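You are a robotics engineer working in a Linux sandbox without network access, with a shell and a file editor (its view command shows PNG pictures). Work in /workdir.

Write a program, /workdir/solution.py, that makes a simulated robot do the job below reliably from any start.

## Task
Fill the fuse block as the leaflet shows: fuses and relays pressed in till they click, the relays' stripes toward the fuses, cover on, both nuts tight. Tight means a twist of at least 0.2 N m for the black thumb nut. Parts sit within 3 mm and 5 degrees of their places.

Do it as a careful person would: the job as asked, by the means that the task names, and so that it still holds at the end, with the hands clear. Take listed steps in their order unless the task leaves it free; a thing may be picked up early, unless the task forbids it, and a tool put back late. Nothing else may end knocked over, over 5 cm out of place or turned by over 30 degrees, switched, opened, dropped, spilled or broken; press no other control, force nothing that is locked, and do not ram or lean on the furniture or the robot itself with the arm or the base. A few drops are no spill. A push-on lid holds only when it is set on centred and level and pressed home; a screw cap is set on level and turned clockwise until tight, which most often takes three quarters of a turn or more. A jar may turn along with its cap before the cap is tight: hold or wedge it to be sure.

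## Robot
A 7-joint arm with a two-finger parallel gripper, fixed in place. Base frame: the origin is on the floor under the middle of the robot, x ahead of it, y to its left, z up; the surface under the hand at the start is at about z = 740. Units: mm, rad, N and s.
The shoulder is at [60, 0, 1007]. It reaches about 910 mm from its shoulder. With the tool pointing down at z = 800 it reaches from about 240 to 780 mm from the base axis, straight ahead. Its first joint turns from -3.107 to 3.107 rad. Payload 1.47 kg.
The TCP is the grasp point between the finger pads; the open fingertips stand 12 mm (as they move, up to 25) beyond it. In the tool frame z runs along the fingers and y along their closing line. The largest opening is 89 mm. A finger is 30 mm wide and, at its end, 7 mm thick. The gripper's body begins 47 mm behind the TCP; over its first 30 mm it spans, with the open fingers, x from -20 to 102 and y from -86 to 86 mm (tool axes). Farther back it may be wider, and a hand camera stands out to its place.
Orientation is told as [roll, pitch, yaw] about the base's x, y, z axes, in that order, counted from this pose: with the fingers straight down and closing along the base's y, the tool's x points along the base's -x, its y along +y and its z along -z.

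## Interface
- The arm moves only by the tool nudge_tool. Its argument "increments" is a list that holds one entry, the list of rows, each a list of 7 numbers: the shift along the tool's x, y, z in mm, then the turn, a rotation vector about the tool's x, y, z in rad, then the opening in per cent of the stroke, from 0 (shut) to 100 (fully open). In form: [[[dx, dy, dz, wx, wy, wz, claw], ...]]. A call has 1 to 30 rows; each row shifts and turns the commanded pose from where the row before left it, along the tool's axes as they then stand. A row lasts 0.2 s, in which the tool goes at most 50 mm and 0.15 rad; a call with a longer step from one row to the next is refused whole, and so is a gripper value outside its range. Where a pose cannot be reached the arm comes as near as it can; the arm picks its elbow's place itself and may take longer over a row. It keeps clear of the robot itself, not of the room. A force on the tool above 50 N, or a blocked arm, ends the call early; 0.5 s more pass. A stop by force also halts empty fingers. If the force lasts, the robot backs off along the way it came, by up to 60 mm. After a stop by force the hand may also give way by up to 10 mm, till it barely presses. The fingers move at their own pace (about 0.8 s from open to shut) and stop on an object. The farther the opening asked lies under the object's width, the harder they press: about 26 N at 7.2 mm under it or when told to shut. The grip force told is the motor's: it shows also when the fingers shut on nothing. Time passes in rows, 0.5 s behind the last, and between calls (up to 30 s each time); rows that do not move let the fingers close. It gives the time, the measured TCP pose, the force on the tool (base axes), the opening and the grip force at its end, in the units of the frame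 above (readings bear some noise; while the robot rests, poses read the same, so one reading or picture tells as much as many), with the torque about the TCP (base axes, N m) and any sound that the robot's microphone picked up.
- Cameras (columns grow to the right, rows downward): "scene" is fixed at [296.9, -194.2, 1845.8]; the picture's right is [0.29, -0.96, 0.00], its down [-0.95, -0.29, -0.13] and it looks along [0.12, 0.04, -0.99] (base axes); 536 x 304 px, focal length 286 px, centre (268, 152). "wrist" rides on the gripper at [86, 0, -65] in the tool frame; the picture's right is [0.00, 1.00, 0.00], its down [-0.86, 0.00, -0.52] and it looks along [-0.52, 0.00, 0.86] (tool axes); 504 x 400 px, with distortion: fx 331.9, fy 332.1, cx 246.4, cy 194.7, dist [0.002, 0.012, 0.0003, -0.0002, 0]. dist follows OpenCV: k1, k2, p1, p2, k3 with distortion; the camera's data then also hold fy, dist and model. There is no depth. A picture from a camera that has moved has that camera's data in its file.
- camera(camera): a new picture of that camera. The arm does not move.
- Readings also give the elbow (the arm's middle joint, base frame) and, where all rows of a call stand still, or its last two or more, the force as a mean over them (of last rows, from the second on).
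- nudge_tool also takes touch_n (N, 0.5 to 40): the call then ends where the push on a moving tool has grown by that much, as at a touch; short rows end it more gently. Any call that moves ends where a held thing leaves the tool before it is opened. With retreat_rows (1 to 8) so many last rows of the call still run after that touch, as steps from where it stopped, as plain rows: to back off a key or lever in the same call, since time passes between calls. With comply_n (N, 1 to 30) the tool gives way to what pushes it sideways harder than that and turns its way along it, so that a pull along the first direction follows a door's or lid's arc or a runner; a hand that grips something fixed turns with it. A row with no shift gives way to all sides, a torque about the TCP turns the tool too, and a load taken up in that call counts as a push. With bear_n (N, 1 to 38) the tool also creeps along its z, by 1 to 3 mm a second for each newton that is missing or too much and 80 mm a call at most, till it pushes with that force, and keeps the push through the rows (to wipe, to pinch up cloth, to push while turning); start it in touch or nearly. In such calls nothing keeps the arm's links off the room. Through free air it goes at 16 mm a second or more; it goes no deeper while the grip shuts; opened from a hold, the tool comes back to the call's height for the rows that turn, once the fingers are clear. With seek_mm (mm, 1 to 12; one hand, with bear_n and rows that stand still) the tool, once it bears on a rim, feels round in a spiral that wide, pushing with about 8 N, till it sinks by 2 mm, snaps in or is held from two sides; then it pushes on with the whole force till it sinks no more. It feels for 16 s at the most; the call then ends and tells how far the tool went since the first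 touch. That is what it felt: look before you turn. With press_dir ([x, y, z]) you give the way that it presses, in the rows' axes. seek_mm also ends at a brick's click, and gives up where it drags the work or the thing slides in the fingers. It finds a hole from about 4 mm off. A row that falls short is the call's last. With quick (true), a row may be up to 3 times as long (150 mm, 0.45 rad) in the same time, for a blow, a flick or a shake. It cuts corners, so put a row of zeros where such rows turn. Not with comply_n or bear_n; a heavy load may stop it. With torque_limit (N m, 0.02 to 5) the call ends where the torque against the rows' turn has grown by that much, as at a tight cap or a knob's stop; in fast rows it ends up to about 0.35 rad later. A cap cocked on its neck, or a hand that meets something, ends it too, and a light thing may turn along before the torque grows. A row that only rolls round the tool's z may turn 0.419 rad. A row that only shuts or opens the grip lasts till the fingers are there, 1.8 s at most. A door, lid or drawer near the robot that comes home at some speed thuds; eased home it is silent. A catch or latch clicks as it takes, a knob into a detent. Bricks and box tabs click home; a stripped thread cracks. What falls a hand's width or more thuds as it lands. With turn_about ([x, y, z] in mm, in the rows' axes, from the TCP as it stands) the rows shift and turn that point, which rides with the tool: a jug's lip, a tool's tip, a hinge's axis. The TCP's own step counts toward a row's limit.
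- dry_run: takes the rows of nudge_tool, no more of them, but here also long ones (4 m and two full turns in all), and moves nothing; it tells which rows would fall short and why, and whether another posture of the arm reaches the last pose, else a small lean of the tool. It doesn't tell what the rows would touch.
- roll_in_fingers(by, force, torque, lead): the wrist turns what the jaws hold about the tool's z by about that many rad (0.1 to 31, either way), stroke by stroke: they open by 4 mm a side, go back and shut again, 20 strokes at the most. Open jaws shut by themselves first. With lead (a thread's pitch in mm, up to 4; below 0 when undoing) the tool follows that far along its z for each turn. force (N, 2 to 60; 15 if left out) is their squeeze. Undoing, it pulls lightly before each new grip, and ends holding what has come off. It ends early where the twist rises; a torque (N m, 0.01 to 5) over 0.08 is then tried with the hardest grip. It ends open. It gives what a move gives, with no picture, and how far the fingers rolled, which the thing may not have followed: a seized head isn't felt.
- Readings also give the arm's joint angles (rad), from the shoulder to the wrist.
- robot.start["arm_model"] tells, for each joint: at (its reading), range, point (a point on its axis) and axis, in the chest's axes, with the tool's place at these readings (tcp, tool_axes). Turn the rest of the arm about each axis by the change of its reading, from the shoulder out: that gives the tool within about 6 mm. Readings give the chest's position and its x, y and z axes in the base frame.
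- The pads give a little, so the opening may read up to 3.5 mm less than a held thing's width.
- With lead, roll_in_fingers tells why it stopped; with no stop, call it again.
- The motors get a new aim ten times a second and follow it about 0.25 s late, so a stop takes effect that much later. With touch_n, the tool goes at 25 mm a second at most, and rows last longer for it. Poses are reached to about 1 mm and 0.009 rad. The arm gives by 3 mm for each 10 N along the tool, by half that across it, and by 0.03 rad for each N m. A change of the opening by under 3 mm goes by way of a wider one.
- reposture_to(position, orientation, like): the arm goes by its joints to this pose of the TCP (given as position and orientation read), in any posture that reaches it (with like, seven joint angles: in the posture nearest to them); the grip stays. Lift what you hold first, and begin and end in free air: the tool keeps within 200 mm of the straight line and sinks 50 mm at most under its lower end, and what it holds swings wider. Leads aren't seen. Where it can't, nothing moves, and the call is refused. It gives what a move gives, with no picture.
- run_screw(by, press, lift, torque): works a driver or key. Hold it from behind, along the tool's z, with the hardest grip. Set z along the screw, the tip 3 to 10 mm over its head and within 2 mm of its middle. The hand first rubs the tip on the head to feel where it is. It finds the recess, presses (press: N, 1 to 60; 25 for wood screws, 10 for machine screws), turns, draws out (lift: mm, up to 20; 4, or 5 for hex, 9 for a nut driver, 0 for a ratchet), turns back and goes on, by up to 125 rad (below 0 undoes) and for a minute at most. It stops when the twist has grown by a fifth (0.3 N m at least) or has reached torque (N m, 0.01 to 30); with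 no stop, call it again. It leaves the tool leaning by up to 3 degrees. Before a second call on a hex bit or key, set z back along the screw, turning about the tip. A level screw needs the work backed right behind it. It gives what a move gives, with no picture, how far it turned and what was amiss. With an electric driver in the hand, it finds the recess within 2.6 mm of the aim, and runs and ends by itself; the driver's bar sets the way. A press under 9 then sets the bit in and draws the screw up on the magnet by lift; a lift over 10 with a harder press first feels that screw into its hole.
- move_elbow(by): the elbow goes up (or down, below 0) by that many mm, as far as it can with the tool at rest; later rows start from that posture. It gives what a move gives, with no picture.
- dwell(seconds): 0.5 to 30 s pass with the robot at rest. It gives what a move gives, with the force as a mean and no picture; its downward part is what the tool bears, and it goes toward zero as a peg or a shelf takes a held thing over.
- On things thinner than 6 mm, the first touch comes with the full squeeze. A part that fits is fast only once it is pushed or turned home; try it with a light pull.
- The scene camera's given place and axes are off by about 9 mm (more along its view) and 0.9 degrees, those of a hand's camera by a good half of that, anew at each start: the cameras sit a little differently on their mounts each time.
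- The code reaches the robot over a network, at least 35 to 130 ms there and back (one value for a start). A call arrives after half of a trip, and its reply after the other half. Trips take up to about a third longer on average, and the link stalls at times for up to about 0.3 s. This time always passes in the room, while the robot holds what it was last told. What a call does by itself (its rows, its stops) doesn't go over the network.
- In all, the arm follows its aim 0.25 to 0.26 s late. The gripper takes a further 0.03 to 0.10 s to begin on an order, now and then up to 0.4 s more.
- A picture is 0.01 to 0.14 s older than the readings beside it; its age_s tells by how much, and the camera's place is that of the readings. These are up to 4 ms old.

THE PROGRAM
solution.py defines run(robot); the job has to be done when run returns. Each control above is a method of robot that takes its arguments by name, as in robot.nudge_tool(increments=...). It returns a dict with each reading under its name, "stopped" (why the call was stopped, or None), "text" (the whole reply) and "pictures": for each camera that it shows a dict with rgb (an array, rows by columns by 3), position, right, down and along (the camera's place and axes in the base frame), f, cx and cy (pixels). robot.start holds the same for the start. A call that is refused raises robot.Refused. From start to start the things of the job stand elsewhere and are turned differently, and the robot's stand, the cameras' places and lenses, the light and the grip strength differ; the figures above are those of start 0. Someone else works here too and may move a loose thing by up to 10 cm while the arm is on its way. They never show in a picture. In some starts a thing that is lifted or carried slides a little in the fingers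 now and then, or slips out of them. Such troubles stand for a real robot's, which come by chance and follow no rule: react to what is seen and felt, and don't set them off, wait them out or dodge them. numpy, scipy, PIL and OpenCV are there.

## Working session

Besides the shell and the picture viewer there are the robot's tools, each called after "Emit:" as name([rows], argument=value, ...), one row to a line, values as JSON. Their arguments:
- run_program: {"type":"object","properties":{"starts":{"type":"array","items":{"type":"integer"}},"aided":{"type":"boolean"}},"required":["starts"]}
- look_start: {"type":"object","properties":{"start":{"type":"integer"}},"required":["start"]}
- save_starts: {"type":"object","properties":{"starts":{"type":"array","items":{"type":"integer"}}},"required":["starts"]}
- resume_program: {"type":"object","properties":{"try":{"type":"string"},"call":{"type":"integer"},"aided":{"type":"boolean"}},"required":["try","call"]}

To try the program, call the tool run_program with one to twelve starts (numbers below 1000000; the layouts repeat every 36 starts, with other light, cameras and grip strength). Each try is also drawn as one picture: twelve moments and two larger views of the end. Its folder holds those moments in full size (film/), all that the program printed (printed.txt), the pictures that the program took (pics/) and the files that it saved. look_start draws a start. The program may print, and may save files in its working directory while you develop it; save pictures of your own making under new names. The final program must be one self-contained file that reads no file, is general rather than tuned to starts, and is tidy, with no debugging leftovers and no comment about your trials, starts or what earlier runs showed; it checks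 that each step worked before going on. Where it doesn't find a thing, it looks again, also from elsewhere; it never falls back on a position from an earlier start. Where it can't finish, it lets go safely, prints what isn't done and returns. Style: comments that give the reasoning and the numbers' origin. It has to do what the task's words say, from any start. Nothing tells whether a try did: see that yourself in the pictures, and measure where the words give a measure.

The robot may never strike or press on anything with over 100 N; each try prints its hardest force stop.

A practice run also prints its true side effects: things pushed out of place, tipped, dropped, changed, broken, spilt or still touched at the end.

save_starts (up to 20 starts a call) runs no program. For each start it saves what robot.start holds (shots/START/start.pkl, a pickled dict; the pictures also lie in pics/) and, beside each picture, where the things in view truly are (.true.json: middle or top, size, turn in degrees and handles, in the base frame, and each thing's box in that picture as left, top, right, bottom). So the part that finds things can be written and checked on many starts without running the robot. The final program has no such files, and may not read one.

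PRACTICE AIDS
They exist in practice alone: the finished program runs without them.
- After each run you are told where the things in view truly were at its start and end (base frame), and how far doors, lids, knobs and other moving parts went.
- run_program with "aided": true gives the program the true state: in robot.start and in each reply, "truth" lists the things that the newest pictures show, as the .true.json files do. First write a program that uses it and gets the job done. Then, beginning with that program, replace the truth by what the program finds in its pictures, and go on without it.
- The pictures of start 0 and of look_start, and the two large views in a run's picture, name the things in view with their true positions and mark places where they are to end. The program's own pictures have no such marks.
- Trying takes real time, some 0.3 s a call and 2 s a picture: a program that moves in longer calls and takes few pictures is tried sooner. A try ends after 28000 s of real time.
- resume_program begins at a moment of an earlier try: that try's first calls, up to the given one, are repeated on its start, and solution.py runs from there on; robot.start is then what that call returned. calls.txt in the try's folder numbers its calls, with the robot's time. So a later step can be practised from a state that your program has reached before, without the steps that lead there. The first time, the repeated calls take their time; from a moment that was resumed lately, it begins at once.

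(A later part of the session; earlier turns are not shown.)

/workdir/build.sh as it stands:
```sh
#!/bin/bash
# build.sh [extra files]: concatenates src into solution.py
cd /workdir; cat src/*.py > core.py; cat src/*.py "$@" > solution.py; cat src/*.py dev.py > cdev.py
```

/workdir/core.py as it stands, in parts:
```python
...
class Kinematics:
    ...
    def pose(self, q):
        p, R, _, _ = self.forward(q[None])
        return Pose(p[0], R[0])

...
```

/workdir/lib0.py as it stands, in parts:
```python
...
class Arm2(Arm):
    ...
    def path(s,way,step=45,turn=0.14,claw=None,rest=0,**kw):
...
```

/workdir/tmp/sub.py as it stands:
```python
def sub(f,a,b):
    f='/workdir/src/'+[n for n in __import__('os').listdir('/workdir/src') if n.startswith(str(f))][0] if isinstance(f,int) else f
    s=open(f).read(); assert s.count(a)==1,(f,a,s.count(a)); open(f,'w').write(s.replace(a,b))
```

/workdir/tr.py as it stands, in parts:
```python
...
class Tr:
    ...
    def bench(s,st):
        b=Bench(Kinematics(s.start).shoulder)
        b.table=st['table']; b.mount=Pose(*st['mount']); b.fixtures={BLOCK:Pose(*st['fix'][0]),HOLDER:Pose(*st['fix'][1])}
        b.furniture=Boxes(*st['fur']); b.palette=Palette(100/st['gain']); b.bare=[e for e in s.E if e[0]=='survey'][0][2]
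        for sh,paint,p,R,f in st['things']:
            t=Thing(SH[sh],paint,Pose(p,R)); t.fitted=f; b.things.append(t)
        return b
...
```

```bash
cd /workdir && cat src/54_find.py
```

```text
# ---------------------------------------------------------------- finding the loose things

CUBE_TURNS = Rotation.create_group("O").as_matrix()  # the 24 ways to lay a box


def support(shape, paint, p, R, clues):
    """How well each of many poses fits the colours: their sum, in which a view that shows
    the whole body in its paint counts about 1, and the number of views that show the body."""
    marks = [(paint, shape.core, 1.0), *shape.marks]
    points = np.concatenate([mark[1] for mark in marks]) @ R.transpose(0, 2, 1) + p[:, None]
    cuts = np.cumsum([len(mark[1]) for mark in marks])[:-1]
    faces = 2 / shape.half / (1 / shape.half).sum()  # the faces' areas against the mean silhouette
    total, shown = np.zeros(len(p)), np.zeros(len(p))
    for clue in clues:
        bins, seen = (np.split(a, cuts, axis=1) for a in clue.read(points))
        eye = ((clue.view.eye - p)[:, None] @ R)[:, 0]
        odds = clue.odds[paint][bins[0]]
        for (tone, places, weight), own, free in zip(shape.marks, bins[1:], seen[1:]):
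            odds = np.maximum(odds, 0.6 * clue.odds[tone][bins[0]] - 0.3)  # a mark may be in front of the body
            enter, leave = shape.body.passage(0, places, eye[:, None] - places)
            # Seen against the body, a mark only counts as far as it differs from it: white passes for metal.
            alike = np.maximum(clue.odds[paint][own], np.median(clue.odds[tone][bins[0]], axis=1)[:, None])
            telling = np.maximum(clue.odds[tone][own] - (enter < leave) * np.maximum(alike, 0), -1)
            if tone == "orange":  # the stripe is narrower than a pixel when its face is seen from 10 degrees
                weight = weight * np.clip(3 * unit(eye)[:, 2] - 0.5, 0, 1)
            total += weight * (telling * (free & ((enter > leave) | (leave < 0)))).mean(1)
        # Of two poses that stay inside the paint, the one that covers more of it is the likelier.
        total += (odds * seen[0]).mean(1) * (1 if shape.turned else np.abs(unit(eye)) @ faces)
        shown += seen[0].mean(1)
    return total, shown


class Ground:
    """What a loose thing can lie on: the table, the fixtures and what is fitted. Legs may stand in the openings."""

    def __init__(self, bench):
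        def relief(boxes):
            return Relief(boxes, bench.table - 1, bench.fixtures[BLOCK].p, 450, 1)

        solid = bench.solid()
        holes = sum((fixture.holes.at(pose) for fixture, pose in bench.fixtures.items()), Boxes())
        self.top, self.firm = relief(solid.grown(-1)), relief(solid.grown(-2))
        self.firm.z[relief(holes.grown(2.5)).z > bench.table] = bench.table - 1

    def doubt(self, shape, p, R):
        """How much it speaks against each pose that it reaches into the ground or floats above it."""
        core, corners = (points @ R.transpose(0, 2, 1) + p[:, None] for points in (shape.core, shape.corners))
        buried = (core[..., 2] < self.firm.under(core)).mean(1)
        sunk = np.clip((self.firm.under(corners) - corners[..., 2]).max(1), 0, 12)
        floating = np.clip((corners[..., 2] - self.top.under(corners)).min(1), 0, 12)
        return buried + 0.03 * sunk + 0.01 * sunk ** 2 + 0.004 * floating


def merit(shape, paint, p, R, clues, ground):
    return support(shape, paint, p, R, clues)[0] - len(clues) * ground.doubt(shape, p, R)


def best_pose(shape, paint, near, clues, ground, level, random):
    """A random search for the pose of most merit, `level` on the ground or anyhow. Each way
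    to lie first finds its own place; then the better ones breed, by ever smaller steps."""
    turns = np.eye(3)[None] if shape is COVER or shape is NUT and level else CUBE_TURNS
    count = 144 if level else 480
    R = turns[np.arange(count) % len(turns)]
    R = rot(np.outer(np.linspace(0, np.pi, count), EZ) + (not level) * random.normal(0, 0.3, (count, 3))) @ R
    p, merits = np.tile(near, (count, 1)), np.full(count, -np.inf)
    new_p, new_R = p.copy(), R.copy()
    for step, spread in enumerate(np.geomspace(6, 0.4, 20 if level else 30)):
        if level:
            new_p[:, 2] = ground.top.under(new_p) + 1 - (shape.corners @ new_R[:, 2].T).min(0)
        new = merit(shape, paint, new_p, new_R, clues, ground)
        better = new > merits
        p[better], R[better], merits[better] = new_p[better], new_R[better], new[better]
        if step > 6:
            order = np.argsort(-merits)
            best, worst = order[random.integers(0, int(count * spread / 12) + 2, count // 3)], order[-(count // 3):]
            p[worst], R[worst], merits[worst] = p[best], R[best], merits[best]
        shifts, twists = random.normal(0, spread, (2, count, 3)) * (random.random((2, count, 1)) < 0.75)
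        new_p = p + 0.7 * shifts
        new_R = rot(1.3 * twists * (EZ if level else 1) / np.abs(shape.corners).max()) @ R
        if step > 6:
            new_R[::4] = new_R[::4] @ turns[random.integers(0, len(turns), count // 4)]
    return Pose(p[merits.argmax()], R[merits.argmax()])


def fit_edges(shape, pose, sights, slack, reaches=(2.5, 1.5, 1.0)):
    """Moves a shape till its edges lie on the pictures' edges. sights: views, each with a test of which
    points it shows; slack: how far each coordinate may plausibly go (mm, in the outer axes; turns at
    20 mm); reaches: how far to look for an edge (mm). Returns the pose and the share of edges met."""
    def placed(x):
        return pose.nudged(x * slack / (1, 1, 1, 20, 20, 20))

    def misses(x, marks):
        at = placed(x)
        return np.concatenate([((view.project(at(points)) - pixels) * normals).sum(1) * weights
                               for view, points, pixels, normals, weights in marks] + [0.5 * x])

    x = np.zeros(6)
    for reach in reaches:
        at, marks, count = placed(x), [], 0
        for view, shows in sights:
            points, tangents, outward, weights = shape.outline(at.inv()(view.eye))
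            scale = view.focal[0] / np.linalg.norm(view.eye - at.p)
            pixels, normals, strength = view.find_edges(at(points), tangents @ at.R.T, outward @ at.R.T,
                                                        max(1.5, reach * scale))
            shown = shows(at(points))
            good = shown & (strength > 7)
            count += shown.sum()
            marks.append((view, points[good], pixels[good], normals[good], weights[good]))
        fit = least_squares(misses, x, args=(marks,), loss="cauchy", f_scale=0.5, xtol=1e-4, ftol=1e-4)
        x = fit.x
    return placed(x), (np.abs(fit.fun[:-6]) < 0.9).sum() / max(count, 1)


def levelled(R):
    """The nearest way to lie with one axis plumb, and the angle to it."""
    k = np.abs(R[2]).argmax()
    turn = np.cross(R[:, k] * np.sign(R[2, k]), EZ)
    return rot(unit(turn) * np.arcsin(np.linalg.norm(turn))) @ R, np.arcsin(np.linalg.norm(turn))


class Finder:
    """Reads a few views together, and brings the bench's list of things up to date."""

    def __init__(self, views, bench):
        self.bench, self.random = bench, np.random.default_rng(len(views))
        self.clues = [Clues(view, bench) for view in views]
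        self.ground = Ground(bench)

    def facing(self, point):
        """The views that show a place, nearest first."""
        around = point + grid((-10, 10), (-10, 10), (0, 8))
        clues = [clue for clue in self.clues if clue.read(around)[1].mean() > 0.2]
        return sorted(clues, key=lambda clue: np.linalg.norm(clue.view.eye - point))[:7]

    def judge(self, thing):
        """The mean support that a thing has, and from how many views."""
        total, shown = support(thing.shape, thing.paint, *stacked([thing.pose]), self.facing(thing.pose.p))
        return total[0] / max(shown[0], 0.1), shown[0]

    def misses(self, thing):
        """Whether the views show that a thing is gone. Its support is then near -1; glare only takes it to 0."""
        backing, shown = self.judge(thing)
        return shown > 0.7 and backing < -0.2

    def sharpen(self, thing, clues):
        """Fits a thing to the edges. It is taken to lie level if that fits about as well."""
        shape, table = thing.shape, self.bench.table
        sights = [(clue.view, lambda points, clue=clue: clue.read(points)[1]) for clue in clues]
        lean = 3.0 * (shape in (FUSE, RELAY) or thing.pose.R[2, 2] < 0.999)
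        thing.pose, thing.grade = fit_edges(shape, thing.pose, sights, np.array([2, 2, 2, lean, lean, 3]))
        R, angle = levelled(thing.pose.R)
        height = thing.pose.p[2] + (shape.corners @ R[2]).min() - table
        resting = abs(height) < 1.5
        alone = resting and self.bench.obstacles().distance(thing.pose(shape.corners)).min() > 8  # nothing to lean on
        if angle < 0.12 + 0.25 * alone:
            pose, grade = fit_edges(shape, Pose(thing.pose.p - resting * height * EZ, R), sights,
                                    np.array([2, 2, 0 if resting else 2, 0, 0, 3]), (1.0,))
            if grade > thing.grade - 0.05 - 0.2 * alone or angle < 0.04:
                thing.pose, thing.grade = pose, grade
        if shape is not COVER:  # the edges alone don't tell which way round it is
            R = thing.pose.R @ CUBE_TURNS[np.abs(np.abs(CUBE_TURNS) @ shape.half - shape.half).max(1) < 1]
            p = np.tile(thing.pose.p, (len(R), 1))
            thing.pose.R = R[merit(shape, thing.paint, p, R, clues, self.ground).argmax()]

    def explain(self, shape, paint, near, tries, guess=None):
        """The thing of this kind that fits best at a place, or None. True fits meet
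        0.7 or more of the edges, false ones 0.6 at most or they lack the colour."""
        clues, found = self.facing(near), []
        for attempt in range(-(guess is not None), tries):
            if len(clues) < 2:
                break
            thing = Thing(shape, paint, guess if attempt < 0 else best_pose(
                shape, paint, near, clues, self.ground, attempt == 0, self.random))
            # Less colour will do for a thing that is where it was expected, if its edges fit well.
            least = 0.1 if attempt < 0 else 0.3
            if self.judge(thing)[0] < least - 0.05:
                if attempt > 0:
                    break
                continue
            self.sharpen(thing, clues)
            # White in the shade passes for black in glare: of the paints that the shape comes in, the best one counts.
            thing.paint = max((rival for of, rival in KIT if of is shape),
                              key=lambda rival: self.judge(Thing(shape, rival, thing.pose)))
            backing, shown = self.judge(thing)
            score, views_needed = thing.grade + 0.5 * backing, 1.7 if len(self.clues) > 4 else 1.3
            if thing.grade > 0.55 and backing > least and score > 0.95 and shown > views_needed:
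                found.append((score, thing))
                if thing.grade > 0.78:
                    break
        return max(found, key=lambda entry: entry[0], default=(0, None))[1]

    def votes(self, cells, tones):
        """For each tone, how far the views agree on it at each cell."""
        sums, count = np.zeros((len(tones),) + cells.shape[:-1]), 0
        for clue in self.clues:
            bins, seen = clue.read(cells)
            count = count + seen
            for tone, total in zip(tones, sums):
                total[seen] += clue.odds[tone][bins[seen]]
        return np.where(count > 1, sums / (count + 0.3), -0.3)

    def seeds(self, cells):
        """For each paint, the middles of small patches of it, best first."""
        seeds, paints = {}, {paint for _, paint in KIT}
        for paint, vote in zip(paints, self.votes(cells, paints)):
            near, wide = gaussian_filter(vote, (1, 1, 0)), gaussian_filter(vote, (6, 6, 0))
            score = near - 0.7 * wide
            peak = (near > 0.1) & (near > wide + 0.4) & (score == maximum_filter(score, (7, 7, 13)))
            seeds[paint] = cells[peak][np.argsort(-score[peak])]
        return seeds

    def fallen_cover(self):
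        """Over the grey block its handle does not stand out: there the cover is known by its two eyelets."""
        cells = self.bench.cells(self.bench.fixtures[BLOCK].p, (160, 260), np.arange(12, 100, 4), 3)
        brass = gaussian_filter(self.votes(cells, ["brass"])[0], (1.5, 1.5, 0))
        peak = (brass > -0.5) & (brass == maximum_filter(brass, 7))
        found = []
        for a, b in itertools.combinations(cells[peak][np.argsort(-brass[peak])][:12], 2):
            if abs(np.linalg.norm(b - a) - np.ptp(EYELETS[:, 0])) < 5:
                yaw = bearing(b - a)
                for roll in (0, 0.2, -0.2, 0.4, -0.4):
                    R = turn_between(heading(yaw), unit(b - a)) @ rot(yaw * EZ) @ rot(roll * EX)
                    guess = Pose((a + b) / 2 - R @ EYELETS.mean(0), R)
                    found.append(self.explain(COVER, "grey", guess.p, 0, guess))
        return max(filter(None, found), key=lambda thing: thing.grade, default=None)

    def bare(self, middle, reach):
        """The places with plain mat for 40 mm all round."""
        cells = self.bench.cells(middle, reach, [0], 8.0)[:, :, 0]
        mat = self.votes(cells, ["mat"])[0] > 0.4
        return cells[distance_transform_edt(np.pad(mat, 1))[1:-1, 1:-1] >= 5]

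    def claim(self, thing):
        for clue in self.clues:
            clue.set_aside(thing)

    def update(self, middle, reach, focus=None):
        """Forgets the things that are no longer where they were, fits the one in `focus` anew and
        searches a rectangle of the table for others. Returns the things that were placed now."""
        bench, fresh = self.bench, []
        for thing in [thing for thing in bench.things if thing is not focus]:
            if not thing.fitted and self.misses(thing):
                bench.things.remove(thing)
            else:
                self.claim(thing)

        def add(thing):
            if thing:
                fresh.append(thing)
                bench.things.append(thing)
                self.claim(thing)

        if focus:
            bench.things = [thing for thing in bench.things if thing is not focus]
            add(self.explain(*focus.kind, focus.pose.p, 4, focus.pose))
        cells = bench.cells(middle, reach, (5, 14, 25, 37, 50, 64, 78))
        seeds = self.seeds(cells)
        for kind, count in KIT.items():  # large things first, so that no small one is seen in them
            for seed in seeds[kind[1]]:
                short = len(bench.loose(kind, fitted=True)) < count
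                if self.votes(seed + grid((-3, 3), (-3, 3), [0]), [kind[1]]).mean() > 0:
                    add(self.explain(*kind, seed, 4 if short else 1))
            if kind[0] is COVER and not bench.loose(kind, fitted=True):
                add(self.fallen_cover())
        for kind, count in KIT.items():  # one too many: the one that was not seen now has been moved here
            for thing in sorted(bench.loose(kind), key=lambda thing: thing.grade if thing in fresh else 0.75):
                if len(bench.loose(kind, fitted=True)) > count:
                    bench.things.remove(thing)
        return [thing for thing in fresh if thing in bench.things]
```

```bash
cd /workdir && cat src/75_work.py src/80_job.py
```

```text
# ---------------------------------------------------------------- handling the things

# Felt with the arm, in mm above home: the highest that a thing is stopped if it is a little off its place,
# and the highest that one rests which has found it. Then how wide to feel round for the place.
SEATS = {RELAY: (10.3, 6.8, 4), FUSE: (10.2, 6.8, 3), COVER: (9.0, 3.0, 4), NUT: (7.5, 6.8, 2.5)}
THREAD = 5.5  # mm that a nut runs down its stud
HOME = 1.8  # mm; a part that has clicked feels up to 1.5 high, one that has not 2.4 or more
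PRESSES = {RELAY: (27, 36, 40), FUSE: (17, 28, 36)}  # N; a relay clicks at about 20, a fuse at about 11
# N m for each two turns of a nut: well over the 0.2 that counts as tight, and a little less if the pads slip first.
TWISTS = (0.35, 0.35, 0.35, 0.35, 0.35, 0.3, 0.3, 0.26, 0.26)


class Handler:
    """Carries out a move. Every approach ends at a light touch, and every step is checked."""

    def __init__(self, pilot, planner):
        self.pilot, self.planner, self.arm, self.bench = pilot, planner, pilot.arm, pilot.bench
        self.move = None  # the move under way, while its thing is in the fingers
        self.held = self.first_sight = self.first_gap = None

    def perform(self, move):
        try:
            self.pick(move)
            self.deliver(move)
        except Trouble:
            self.planner.failed += [move.tool, move.end] if self.move else [move.tool]
            raise
        self.withdraw()

    def deliver(self, move):
        thing = move.thing
        self.carry(move.goal, move.end_posture)
        if move.purpose == "place":
            self.feed(move.goal)
            if thing.shape is NUT:
                self.screw(move.goal)
            self.release(move.goal)
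            if thing.shape in PRESSES:
                self.press(thing)
            elif thing.shape is NUT and self.feel(thing) > 2.5:
                raise Trouble("the nut is tight before it is down")
            thing.fitted = True
        else:
            self.set_down(move.goal)

    def shove(self, shove):
        arm, thing = self.arm, shove.thing
        self.planner.shoved.append(shove.tool)
        arm.fingers(0)
        self.pilot.hover(shove.tool, posture=shove.posture)
        self.reach_down(shove.tool, 4 * shove.drag, ease=0.7 * (not shove.drag))
        start = arm.pose.p
        # Either way the move ends early if the thing jams.
        if shove.drag:
            arm.move(arm.pose.shifted(shove.length * shove.way), pace=3, rest=0, bear_n=5, touch_n=12)
        else:
            arm.touch(shove.way, shove.length, force=8, pace=4)
        thing.pose = thing.pose.shifted((arm.pose.p - start) @ shove.way * shove.way)
        arm.move(arm.pose.shifted(4 * (EZ if shove.drag else -shove.way)), rest=0)
        self.withdraw()

    def lower(self, pose, short):
        """From a hover down to `short` mm above a pose."""
        if not self.arm.move(pose.shifted(short * EZ), pace=5, rest=0, touch_n=5):
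            raise Trouble("something is in the hand's way")

    def above(self, pose):
        return self.arm.pose.p[2] - pose.p[2]

    def reach_down(self, pose, beyond, ease=0.7):
        """Brings empty fingers down to a pose or `beyond` it; if they meet the ground they ease off it."""
        arm = self.arm
        self.lower(pose, 4)
        arm.settle(pose.shifted(4 * EZ), within=0.7, tries=3)
        if arm.touch(-EZ, 4 + beyond):
            if self.above(pose) > 2.5:
                raise Trouble("the fingers do not get down far enough")
            arm.move(arm.pose.shifted(ease * EZ), rest=0)

    def pick(self, move):
        arm, grips, thing = self.arm, move.grips, move.thing
        arm.fingers(grips.opening)
        entry = move.tool.shifted(ENTRY * grips.up)
        self.pilot.hover(entry.shifted(-ENTRY * EZ), posture=move.posture)
        if Finder([self.pilot.picture()], self.bench).misses(thing):
            raise Trouble(f"the {thing} is no longer where it was")
        self.lower(entry, 0)
        # A grip on a thin thing needs all the depth there is. The fingers grow longer as they shut.
        shallow = grips.area(*stacked([move.tool]))[0] < 150
        self.reach_down(move.tool, 3 * shallow, 0.7 + max(tip_length(grips.width) - tip_length(arm.gap), 0))
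        arm.fingers(0)
        # The thinnest thing, a fuse, is 8.8 mm thick; the pads give by less than 2.5 mm on these hard parts.
        if arm.gap < 6 or grips.firm and abs(arm.gap - grips.width) > 2.5:
            arm.fingers(grips.opening)
            raise Trouble(f"the fingers missed the {thing}")
        # The pads square the thing up and centre it between them; along them it stays as it was.
        middle, across = arm.pose.inv()(grips.middle), grips.across @ arm.pose.R
        squared = Pose(middle * (1, 0, 1), turn_between(across, EY * np.sign(across[1]))) @ Pose(-middle)
        self.move, self.held, self.first_gap = move, squared @ arm.pose.inv() @ grips.pose, arm.gap
        self.bench.things.remove(thing)
        self.first_sight = self.pilot.picture(in_hand=True) if grips.firm else None

    def check_hold(self):
        """Notices a slip by the fingers' gap, and a slide by comparing pictures. One camera cannot tell
        which way along the pads a thing slid: its weight draws it toward the tips; the rest is left to touch."""
        thing, first = self.move.thing, self.first_sight
        if self.arm.gap < 6 or first and abs(self.arm.gap - self.first_gap) > 2:
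            raise Trouble(f"the {thing} slipped in the fingers")
        if first:
            now = self.pilot.picture(in_hand=True)
            if shift := slide_between(first, now, thing.shape.boxes.at(self.held)):
                sight = now.rays(now.project(self.held.p) + (0, shift))
                self.held = Pose(now.eye + (self.held.p - now.eye)[0] * sight / sight[0], self.held.R)
                self.first_sight = now

    def carry(self, goal, posture):
        self.pilot.hover(goal @ self.held.inv(), self.move.thing.shape.boxes.at(self.held), posture)
        self.check_hold()

    def set_down(self, goal):
        """Onto whatever is under the goal. A fuse's blades feel for the holder's slots, 3.6 mm wide, by hops."""
        arm, shape = self.arm, self.move.thing.shape
        holder, corners = self.bench.fixtures[HOLDER], goal(shape.corners)
        if shape is FUSE and HOLDER.boxes.at(holder).distance(corners).min() < -4:
            sunk = holder.p[2] - corners[:, 2].min()
            self.lower(goal @ self.held.inv(), sunk + 4)
            for hop in (0, 1.6, -1.6, 3.2, -3.2, 4.8, -4.8):
                end = goal.shifted(hop * goal.R[:, 1]) @ self.held.inv()
                arm.settle(end.shifted((sunk + 3) * EZ), within=0.5)
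                arm.touch(-EZ, sunk + 3, force=2.5, pace=1.5)
                if sunk - 5 < self.above(end) < sunk - 1.5:  # in the slots' mouths, but rubbing
                    arm.touch(-EZ, self.above(end), force=6, pace=1.5)
                if self.above(end) < sunk - 5:
                    return self.release(goal.shifted(-1.5 * EZ))  # it drops to the slots' floor
                arm.move(arm.pose.shifted(3 * EZ), rest=0)
            raise Trouble("the fuse does not go into the holder")
        end = goal @ self.held.inv()
        self.lower(end, 8)
        if arm.touch(-EZ, 13, force=2.5):
            arm.move(arm.pose.shifted(0.5 * EZ), rest=0)
        self.release(goal)

    def feed(self, home):
        """Lowers the thing into its pocket or onto its stud; if it is stopped short, feels round for it."""
        arm, thing = self.arm, self.move.thing
        stopped, rests, width = SEATS[thing.shape]
        arm.sounds = ""
        self.lower(home @ self.held.inv(), stopped + 6)
        for attempt in range(3):
            end = home @ self.held.inv()
            arm.settle(end.shifted((stopped + 3) * EZ))
            arm.touch(-EZ, stopped + 6, force=4)
            if thing.shape is NUT or self.above(end) > rests - 1:
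                arm.move(rest=3, bear_n=10, seek_mm=width, press_dir=(-arm.pose.R[2]).tolist())
            if self.above(end) < rests:
                return
            arm.move(arm.pose.shifted((stopped + 6 - self.above(end)) * EZ), pace=10, rest=0)
            self.check_hold()
        raise Trouble(f"the {thing} does not go into its place")

    def feel(self, thing):
        """Sets the shut fingertips lightly on a thing in its place; tells how far it stands above home."""
        arm, rests = self.arm, SEATS[thing.shape][1]
        home = Pose(thing.pose(thing.shape.half * EZ) + tip_length(0) * EZ, levelled(arm.pose.R)[0])
        arm.settle(home.shifted((rests + 6) * EZ), within=1.2, tries=3)
        arm.fingers(0)
        if not arm.touch(-EZ, rests + 10, pace=3):
            raise Trouble(f"the {thing} is not in its place")
        return self.above(home)

    def press(self, thing):
        """Presses a part home with the shut fingertips, which cannot slide on it as the pads would."""
        arm = self.arm
        if self.feel(thing) > SEATS[thing.shape][1] + 0.8:
            raise Trouble(f"the {thing} does not sit in its pocket")
        for force in PRESSES[thing.shape]:
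            if "snap" not in arm.sounds:
                arm.touch(-EZ, 30, force=force)
        if "snap" not in arm.sounds and self.feel(thing) > HOME:
            raise Trouble(f"the {thing} does not click")

    def still_home(self, move):
        """Feels once more for the part that a move has fitted."""
        self.arm.fingers(0)
        self.pilot.hover(move.end, posture=move.end_posture)
        with contextlib.suppress(Trouble):
            return self.feel(move.thing) < HOME + 1

    def screw(self, home):
        """Runs a nut down its thread, about six turns of 1 mm, till the twist has risen."""
        arm, start, wrist = self.arm, self.arm.pose, self.arm.q[6]
        for count, twist in enumerate(TWISTS, 1):  # 12 rad are two turns
            arm.note(arm.robot.roll_in_fingers(by=12.0, lead=1.0, torque=twist, force=20))
            arm.aim, arm.opening = arm.pose, arm.gap
            if "twist" in str(arm.reply["stopped"]):
                return
            # The hand drifts while it rolls: back over the stud, as low as the thread has taken the nut.
            # The wrist may have gone more than half a turn, so it is led back by way of the middle.
            over = (*home.p[:2], start.p[2] - min(2 * count, THREAD))
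            arm.move(Pose(over, start.R @ rot((arm.q[6] - wrist) / 2 * EZ)), rest=0)
            arm.settle(Pose(over, start.R), within=0.7, tries=3)
        raise Trouble("the nut does not get tight")

    def release(self, pose):
        thing, self.move = self.move.thing, None
        self.arm.fingers(self.arm.gap + 2 * RELEASE)
        thing.pose = pose
        self.bench.things.append(thing)

    def withdraw(self):
        """Straight up from whatever the hand is at; open fingers hide least from the camera."""
        self.pilot.rise()
        self.arm.fingers(STROKE)

    def holding(self):
        return self.move and self.arm.opening == 0 and self.arm.gap > 6

    def recover(self):
        """Leaves the hand empty and the arm at ease. What it still holds goes back to where it came from."""
        arm = self.arm
        with contextlib.suppress(Trouble):
            if self.holding():
                origin = self.move.grips.pose
                self.pilot.hover(origin @ self.held.inv(), self.move.thing.shape.boxes.at(self.held), self.move.posture)
                self.set_down(origin)
        with contextlib.suppress(Trouble):
            if self.holding():  # or else onto what is below
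                arm.touch(-EZ, 150, pace=4)
        if self.move:  # it is somewhere under the hand
            pose, bench = arm.pose @ self.held, self.bench
            ground = Relief(bench.solid(), bench.table, pose.p, 10, 5).under(pose.p)
            self.release(Pose([*pose.p[:2], ground + 8], pose.R))
        self.withdraw()
        with contextlib.suppress(Trouble):
            self.pilot.retreat()


# ---------------------------------------------------------------- the job

# The leaflet's order: name, shape, paint and which of the places for that shape.
RELAY_STEPS = [(f"relay K{k + 1}", RELAY, paint, k) for k, paint in enumerate(RELAY_PAINTS)]
FUSE_STEPS = [(f"fuse F{k + 1}", FUSE, paint, k) for k, paint in enumerate(FUSE_PAINTS)]
CLOSING_STEPS = [("the cover", COVER, "grey", 0),
                 ("the first nut", NUT, "black", 0), ("the second nut", NUT, "black", 1)]
STEPS = RELAY_STEPS + FUSE_STEPS + CLOSING_STEPS


class Job:
    def __init__(self, robot):
        self.arm = Arm(robot)
        self.bench = Bench(self.arm.kin.shoulder)
        self.pilot = Pilot(self.arm, self.bench)
        self.planner = Planner(self.pilot, self.bench)
        self.handler = Handler(self.pilot, self.planner)
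        self.done = {}  # the move that finished each step
        self.surveys = 0

    def overview(self, way, lean):
        """A picture from high above the bench, on a bearing from the shoulder."""
        tool = Pose(self.arm.kin.shoulder + 390 * heading(way) + 140 * EZ,
                    rot((way + np.pi) * EZ) @ rot(lean * EY) @ TOOL_DOWN)
        self.pilot.go(tool)
        return self.pilot.picture()

    def find_fixtures(self, aside):
        """Finds the block, the holder and the leaflet, with the overviews turned `aside`,
        and calibrates the camera on them. Returns the close views that it took."""
        bench, views = self.bench, []
        found = {BLOCK: (0, None), HOLDER: (0, None)}

        def search(way, lean):
            views.append(self.overview(way + aside, lean))
            for fixture in found:
                new = search_fixture(fixture, views[-1], bench.table)
                found[fixture] = max(found[fixture], new, key=lambda entry: entry[0])

        # A whole pattern correlates by 0.65 or more, anything else by 0.5 at most.
        sweep = [(way, lean) for lean in (0.75, 1.0, 0.5) for way in (-0.2, 0.5, -0.9, 1.2, -1.5)]
        while sweep and found[BLOCK][0] < 0.55:
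            search(*sweep.pop(0))
        if found[BLOCK][0] < 0.45:
            raise Trouble("the fuse block was not found")
        way = bearing(found[BLOCK][1].p - self.arm.kin.shoulder)
        for side in (0.35, -0.35):
            search(way + side, 0.95)
        while sweep and found[HOLDER][0] < 0.62:
            search(*sweep.pop(0))
        if found[HOLDER][0] < 0.45:
            raise Trouble("the parts holder was not found")
        bench.fixtures = {fixture: pose for fixture, (_, pose) in found.items()}
        # Before the calibration, places are up to 15 mm off.
        bench.furniture = find_leaflet(views, bench.fixtures[BLOCK], bench.table).grown(10)
        close = []
        for fixture, pose in bench.fixtures.items():
            own = []
            for distance, slant in ((260, 0.55), (230, 0.55), (260, 0.8), (230, 0.55), (260, 0.3)):
                own.append(self.pilot.look(pose.p + EZ, distance, slant, own, spin=2.5))
            bench.fixtures[fixture] = confirm_fixture(fixture, pose, own)
            close += own
        self.calibrate(views + close)
        bench.furniture = find_leaflet(views + close, bench.fixtures[BLOCK], bench.table)
        bench.palette = Palette(block_grey(close, bench.fixtures[BLOCK]))
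        return close

    def calibrate(self, views):
        bench = self.bench
        *solution, miss = calibrate(views, bench.fixtures)
        if miss > 0.5:  # a sound solution misses by about 0.2 pixels
            raise Trouble("the pictures of the block do not agree")
        bench.mount, bench.fixtures, bench.table = solution

    def survey(self, close=()):
        """Maps the mat round the block from two rows of views; each new survey looks from other places.
        From 340 mm a view covers 400 by 500 mm, so that each place shows in two or more."""
        bench, views, slant = self.bench, list(close), (0.0, 0.55, 0.3)[self.surveys % 3]
        block, self.surveys = bench.fixtures[BLOCK], self.surveys + 1
        for x, ys in ((-170, (-440, -220, 0, 220, 400)), (90, (400, 220, 0, -220, -440))):
            for y in ys:
                point = block((x, y, 5 - BLOCK.height))
                with contextlib.suppress(Trouble):  # a corner of the mat may be out of reach
                    views.append(self.pilot.look(point, 340, slant, views[-1:] if slant else ()))
        if close:  # views with the fixtures off their middle tell the camera's roll from the fixtures' turn
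            self.calibrate(views)
        finder, area = Finder(views, bench), (block((-60, -50, 0)), (290, 580))
        finder.update(*area)
        bench.bare = finder.bare(*area)

    def search(self, point):
        """Looks round a place, as far as a thing may have been moved or have bounced."""
        views = []
        for slant in (0.0, 0.55, 0.55, 0.3):
            views.append(self.pilot.look(point, 300, slant, views))
        Finder(views, self.bench).update(point, (150, 150))

    def measure(self, thing):
        """The thing as two or more close views show it now, or None."""
        views, point = [], thing.pose.p
        for slant in (0.55, 0.55, 0.3, 0.8):
            views.append(self.pilot.look(point, 270 if thing.shape is COVER else 190, slant, views))
            if len(views) > 1:
                finder = Finder(views, self.bench)
                gone = finder.misses(thing)
                fresh = [new for new in finder.update(point, (60, 60), thing) if new.kind == thing.kind]
                if fresh:
                    return min(fresh, key=lambda new: np.linalg.norm(new.pose.p - point))
                if gone:
                    return None

    def find(self, kind, near):
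        """A loose thing of a kind, freshly measured: the one nearest to a place."""
        bench = self.bench
        for attempt in range(9):
            known = sorted(bench.loose(kind), key=lambda thing: np.linalg.norm(thing.pose.p - near))
            # One that is missing may lie in the way, so it is sought before its twin is taken.
            if known and (attempt > 3 or len(bench.loose(kind, fitted=True)) >= KIT[kind]):
                if thing := self.measure(known[0]):
                    return thing
                self.search(known[0].pose.p)
            elif attempt % 3 == 2:  # what has fallen onto the block shows only from close by
                self.search(bench.fixtures[BLOCK].p)
            else:
                self.survey()

    def clear_away(self, other):
        """A move that takes away what is in the way, or None."""
        other = other and self.measure(other)
        return other and (self.planner.shift(other) or self.planner.shove(other))

    def next_move(self, thing, places):
        """Whatever else has come to lie on the block goes first; a neighbour only if the thing cannot be taken."""
        top = Boxes([(0, 0, 40)], [(*BLOCK.half, 40)]).at(self.bench.fixtures[BLOCK])
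        strays = [other for other in self.bench.things
                  if other is not thing and not other.fitted and top.distance(other.pose.p) < 0]
        return (strays and self.clear_away(strays[0]) or self.planner.plan(thing, places)
                or self.clear_away(self.planner.blocker(thing, places)))

    def fit(self, step):
        """Takes a thing through as many moves as it needs; after any trouble it looks again."""
        name, shape, paint, number = step
        block = self.bench.fixtures[BLOCK]
        places, thing, troubles = places_of(shape, number, block), None, 0
        for _ in range(24):  # a part takes two or three moves, and as many again after each of up to ten troubles
            try:
                thing = self.find((shape, paint), thing.pose.p if thing else block.p)
                if thing is None:
                    break
                move = self.next_move(thing, places)
                if move is None:
                    raise Trouble(f"no way to take the {thing}")
                (self.handler.shove if isinstance(move, Shove) else self.handler.perform)(move)
                if thing.fitted:
                    self.done[step] = move
                    return
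            except SETBACKS as trouble:
                print(f"{name}: {trouble}")
                self.handler.recover()
                troubles += 1
                if troubles > 9:
                    break
        raise Trouble(f"{name} could not be fitted")

    def fill(self, steps):
        """Fits the parts of these steps and then feels over them all: one may have been pulled out by a later move."""
        for _ in range(3):
            for step in steps:
                if step not in self.done:
                    self.fit(step)
            for step in steps:
                if not self.handler.still_home(self.done[step]):
                    print(f"{step[0]}: it has come out again")
                    self.done.pop(step).thing.fitted = False
            self.handler.withdraw()
            if all(step in self.done for step in steps):
                return
        raise Trouble("the parts do not stay in")

    def work(self):
        for aside in (0.0, 0.15, -0.15):
            try:
                self.survey(self.find_fixtures(aside))
                break
            except SETBACKS as trouble:
                print(f"First look: {trouble}")
        else:
            raise Trouble("the bench could not be made out")
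        self.fill(RELAY_STEPS)
        self.fill(RELAY_STEPS + FUSE_STEPS)
        for step in CLOSING_STEPS:
            self.fit(step)

    def leave(self):
        """Lets go of whatever is held and parks the hand high above the bench."""
        self.handler.recover()
        self.overview(bearing(self.arm.pose.p - self.arm.kin.shoulder), 0.75)


def run(robot):
    job = Job(robot)
    try:
        job.work()
    except SETBACKS as trouble:
        print(f"Stopped: {trouble}.")
    with contextlib.suppress(*SETBACKS):
        job.leave()
    left = [step[0] for step in STEPS if step not in job.done]
    print("Not done: " + ", ".join(left) if left else "All parts clicked, the cover is on and both nuts are tight.")
```

```bash
cd /workdir && rm -rf tmp/src_038 && cp -r src tmp/src_038 && cat tmp/sub.py && cat src/30_shapes.py
```

```text
def sub(f,a,b):
    f='/workdir/src/'+[n for n in __import__('os').listdir('/workdir/src') if n.startswith(str(f))][0] if isinstance(f,int) else f
    s=open(f).read(); assert s.count(a)==1,(f,a,s.count(a)); open(f,'w').write(s.replace(a,b))
# ---------------------------------------------------------------- the things (sizes measured in rectified pictures)

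def grid(xs, ys, zs):
    return np.stack(np.meshgrid(xs, ys, zs, indexing="ij"), -1).reshape(-1, 3).astype(float)


def circle(radius, centre, count):
    return np.array([centre + radius * heading(2 * np.pi * k / count) for k in range(count)])


class Shape:
    """A loose thing: a body about the origin, to grip it by, and `others`, the rest of it.
    marks: points that tell which way round it is, as (tone, points, weight).
    rings: circular edges about z, as (centre, radius, 1 or -1 for the way it faces, whether it is an outer rim)."""

    def __init__(self, name, half, rounding, others, marks=(), rings=()):
        self.name, self.half, self.rounding, self.marks, self.rings = name, np.array(half), rounding, marks, rings
        self.turned = rounding is None  # a cylinder about z
        self.body = Boxes([(0, 0, 0)], [half])
        self.boxes = self.body + others
        self.corners = self.boxes.corners().reshape(-1, 3)
        self.skin = (self.body if name == "cover" else self.boxes).skin(1.05)  # the cover is taken by its handle
        self.foot = -self.corners[:, 2].min()  # from the body's middle down to what it stands on
        # Points just under the body's skin show its paint from every side.
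        inner = self.half - 1.0
        self.core = (np.r_[circle(inner[0], inner[2] * EZ, 16), circle(inner[0], -inner[2] * EZ, 16)] if self.turned
                     else Boxes([(0, 0, 0)], [inner]).skin(0.9 * inner.max()))

    def outline(self, eye):
        """Points on the edges seen from `eye`, their tangents, outward directions and weights."""
        rows = [] if self.turned else box_outline(self.half, self.rounding, eye)
        for centre, radius, face, rim in self.rings:
            rows += [np.r_[centre + radius * out, np.cross(EZ, out), out, 1.0]
                     for out in circle(1, np.zeros(3), 12 + int(radius))
                     if face * (eye - centre)[2] > 0 or rim and out @ unit(eye - centre - radius * out) > 0.1]
        rows = np.array(rows).reshape(-1, 10)
        return rows[:, :3], rows[:, 3:6], rows[:, 6:9], rows[:, 9]


def box_outline(half, rounding, eye):
    """Rows for Shape.outline. An edge between two faces in view is fainter than the silhouette."""
    rows = []
    for axis, su, sv in itertools.product(range(3), (-1, 1), (-1, 1)):
        tangent, nu, nv = np.roll(np.eye(3), -axis, 0) * [[1], [su], [sv]]
        core = (nu + nv) * (half - rounding)
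        sight = unit((eye - core) * (1 - tangent))
        most, least = max(sight @ nu, sight @ nv), min(sight @ nu, sight @ nv)
        if most < 0 or 0 < least < 0.05:
            continue
        outward = np.cross(tangent, sight) if least <= 0 else unit(nu + nv)
        outward = outward * np.sign(outward @ (nu + nv))
        rows += [np.r_[core + rounding * outward + t * tangent, tangent, outward, 1.0 if least <= 0 else 0.5]
                 for t in np.linspace(-1, 1, int(half[axis] / 1.5) + 1) * (half[axis] - 1.8)]
    return rows


# Fuses and relays have their legs along -z; a relay's stripe lies toward -x.
FUSE = Shape("fuse", (14.55, 4.4, 11.0), 0.1,
             Boxes.spanning((4.1, 12.25, -0.5, 0.5, -22.6, -11), (-12.25, -4.1, -0.5, 0.5, -22.6, -11)),
             [("metal", grid((-10, -6.3, 6.3, 10), [0], (-20.5, -17, -13.5)), 0.4)])
RELAY = Shape("relay", (14, 14, 14.2), 0.9,
              Boxes.spanning((8.2, 9.8, -3.15, 3.15, -26.6, -14), (-11.2, -4.9, -0.8, 0.8, -26.6, -14),
                             (-3.15, 3.15, 7.6, 9.2, -26.6, -14), (-3.15, 3.15, -9.2, -7.6, -26.6, -14)),
              [("metal", np.r_[grid((9, -8), [0], (-23.5, -20.5)), grid([0], (-8.4, 8.4), (-23.5, -20.5))], 0.25),
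               ("orange", grid((-11.3, -9.1), (-9, -3, 3, 9), [14.3]), 0.5)])
NUT = Shape("nut", (12.8, 12.8, 5), None, Boxes.spanning((-7, 7, -7, 7, -10, -5)),
            rings=[(5 * EZ, 12.5, 1, True), (5 * EZ, 3.2, 1, False), (-5 * EZ, 12.6, -1, True),
                   (-10 * EZ, 7, -1, False), (-10 * EZ, 3.2, -1, False)])
EYELETS = np.array([(96, 0, -8.5), (-96, 0, -8.5)])
COVER = Shape("cover", (25, 7, 9), 1.0, Boxes.spanning((-110, 110, -52, 52, -37, -8.5)),
              [("brass", np.concatenate([circle(6, centre, 8) for centre in EYELETS]), 1.0)],
              [(centre, radius, 1, False) for centre in EYELETS for radius in (3.5, 8.5)])


class Thing:
    def __init__(self, shape, paint, pose):
        self.shape, self.paint, self.pose = shape, paint, pose
        self.fitted = False  # whether it is in its place on the block
        self.grade = 0.0  # the share of its edges that the pictures confirmed

    def __str__(self):
        return f"{self.paint} {self.shape.name}"

    @property
    def kind(self):
        return self.shape, self.paint

    @property
    def boxes(self):
        return self.shape.boxes.at(self.pose)


class Fixture:
    """Something screwed to the bench, known by the dark openings in its top face.
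    Its origin is the middle of that face, with x toward the relays' row."""

    def __init__(self, height, half, openings, boxes):
        self.height, self.half, self.boxes = height, half, boxes
        self.openings = np.array(openings, float)  # rows of x, y, width, length, darkness
        self.holes = Boxes([(x, y, 0) for x, y, *_ in openings], [(w / 2, l / 2, 1) for _, _, w, l, _ in openings])

    def template(self, cell):
        x, y = np.meshgrid(*[np.arange(-(h // cell), h // cell + 1) * cell for h in self.half], indexing="ij")
        template = np.zeros(x.shape)
        for cx, cy, width, length, darkness in self.openings:
            template -= (darkness * np.clip((width / 2 - abs(x - cx)) / cell + 0.5, 0, 1)
                         * np.clip((length / 2 - abs(y - cy)) / cell + 0.5, 0, 1))
        return gaussian_filter(template, 0.6)

    def rims(self):
        """Points on the openings' rims, their tangents and the directions into the openings."""
        out = []
        for cx, cy, width, length, _ in self.openings:
            for along, across, long, wide in ((EX, EY, width, length), (EY, EX, length, width)):
                ticks = np.linspace(-1, 1, int(long / 6) + 1) * (long / 2 - 2) if long > 6 else [0]
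                out += [np.r_[np.array([cx, cy, 0]) + t * along + s * wide / 2 * across, along, -s * across]
                        for t in ticks for s in (-1, 1)]
        return np.split(np.array(out), 3, axis=1)


# The leaflet: K1 to K4 and F1 to F8.
RELAY_PAINTS = ("black", "blue", "black", "white")
FUSE_PAINTS = ("green", "yellow", "red", "orange", "blue", "yellow", "orange", "green")
KIT = collections.Counter([(RELAY, paint) for paint in RELAY_PAINTS] + [(FUSE, paint) for paint in FUSE_PAINTS]
                          + [(COVER, "grey"), (NUT, "black"), (NUT, "black")])

RELAY_POCKETS = [(27.0, 63.0 - 42 * k) for k in range(4)]  # K1 to K4
FUSE_POCKETS = [(-27.0, 70.0 - 20 * k) for k in range(8)]  # F1 to F8
STUDS = [(0.0, 96.0), (0.0, -96.0)]
HOLDER_SLOTS = [(-32.35, 84.0 - 24 * k) for k in range(8)]

BLOCK = Fixture(42, (52, 110),
                [(x, y, 29, 29, 0.5) for x, y in RELAY_POCKETS] + [(x, y, 30, 9.8, 1) for x, y in FUSE_POCKETS],
                Boxes.spanning((-52, 52, -110, 110, -42, 0), (-62, 62, -134, 134, -42, -34),
                               (-25, 25, -130, 130, -42, -20.5), *[(-6, 6, y - 6, y + 6, 0, 25) for _, y in STUDS],
                               *[(-3, 3, y - 3, y + 3, 0, 36) for _, y in STUDS]))
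HOLDER = Fixture(16, (60, 105),
                 [(x + side, y, 10.6, 3.6, 1) for x, y in HOLDER_SLOTS for side in (-8.4, 8.4)]
                 + [(32.7 + x, 72.0 - 48 * k + y, *size, 1) for k in range(4) for x, y, size in
                    ((9, 0, (3.6, 8.9)), (-8, 0, (8.9, 3.6)), (0, 8.4, (8.9, 3.6)), (0, -8.4, (8.9, 3.6)))],
                 Boxes.spanning((-60, 60, -105, 105, -16, 0)))
```

```bash
cd /workdir && python - <<'E'
import sys; sys.path.insert(0,'tmp')
from sub import sub
sub(75,"for hop in (0, 1.6, -1.6, 3.2, -3.2, 4.8, -4.8):","for hop in (0, 1.6, -1.6, 0.8, -0.8, 3.2, -3.2, 4.8, -4.8):")
sub(54,"""            if thing.grade > 0.55 and backing > least and score > 0.95 and shown > views_needed:
""","""            plausible = shown > views_needed and thing.pose.p[2] > self.bench.table
            if plausible and thing.grade > 0.55 and backing > least and score > 0.95:
""")
E
./build.sh && python -c "import solution" && cmp core.py solution.py && grep -n -i "trace\|truth\|open(\|pickle\|ONLY\b" solution.py | grep -v "only " ; awk 'length>120' solution.py | wc -l; wc solution.py; head -60 solution.py
```

```text
0
  2123  13788 109834 solution.py
"""Fills the fuse block as its leaflet shows: four relays, eight fuses, the cover, two thumb nuts.

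Seeing. The pockets leave under 1 mm of play, and the hand camera sits some 5 mm and half a degree
off its given place. So the block and the parts holder are found by their patterns of openings, and
the camera is calibrated on them. Loose things are then found by colour in several views at once,
and measured by fitting their edges.

Planning. Parts lie about anyhow, but go in only legs down and held from above. For each part the
planner picks one move at a time: into its place if it can, else onto its legs, else into the open.
The part is measured anew before each move, since someone may have moved it.

Handling. Every approach ends at a light touch. Pockets and studs are found by feel, a part counts
as fitted when it has clicked or feels as low as a clicked one, and a nut when its twist has risen.
Whatever goes wrong raises Trouble, upon which the hand lets go safely and the robot looks again.

Units are mm, rad, N and N m. Costs only rank choices: about 1 is a mild drawback, 4 a grave one.
"""

import collections
import contextlib
import functools
import itertools

import cv2
import numpy as np
from scipy.ndimage import distance_transform_edt, gaussian_filter, maximum_filter
from scipy.optimize import least_squares
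from scipy.spatial.transform import Rotation

# ---------------------------------------------------------------- geometry

EX, EY, EZ = np.eye(3)
TOOL_DOWN = np.diag([-1.0, 1.0, -1.0])  # the tool's axes at orientation [0, 0, 0]


def rot(vector):
    return Rotation.from_rotvec(np.asarray(vector, float)).as_matrix()


def rotvec(matrix):
    return Rotation.from_matrix(matrix).as_rotvec()


def unit(v):
    return v / np.maximum(np.linalg.norm(v, axis=-1, keepdims=True), 1e-9)


def heading(angle):
    return np.array([np.cos(angle), np.sin(angle), 0.0])


def bearing(v):
    return np.arctan2(v[1], v[0])


def turn_between(a, b):
    return rot(unit(np.cross(a, b)) * np.arccos(np.clip(a @ b, -1, 1)))


class Pose:
```

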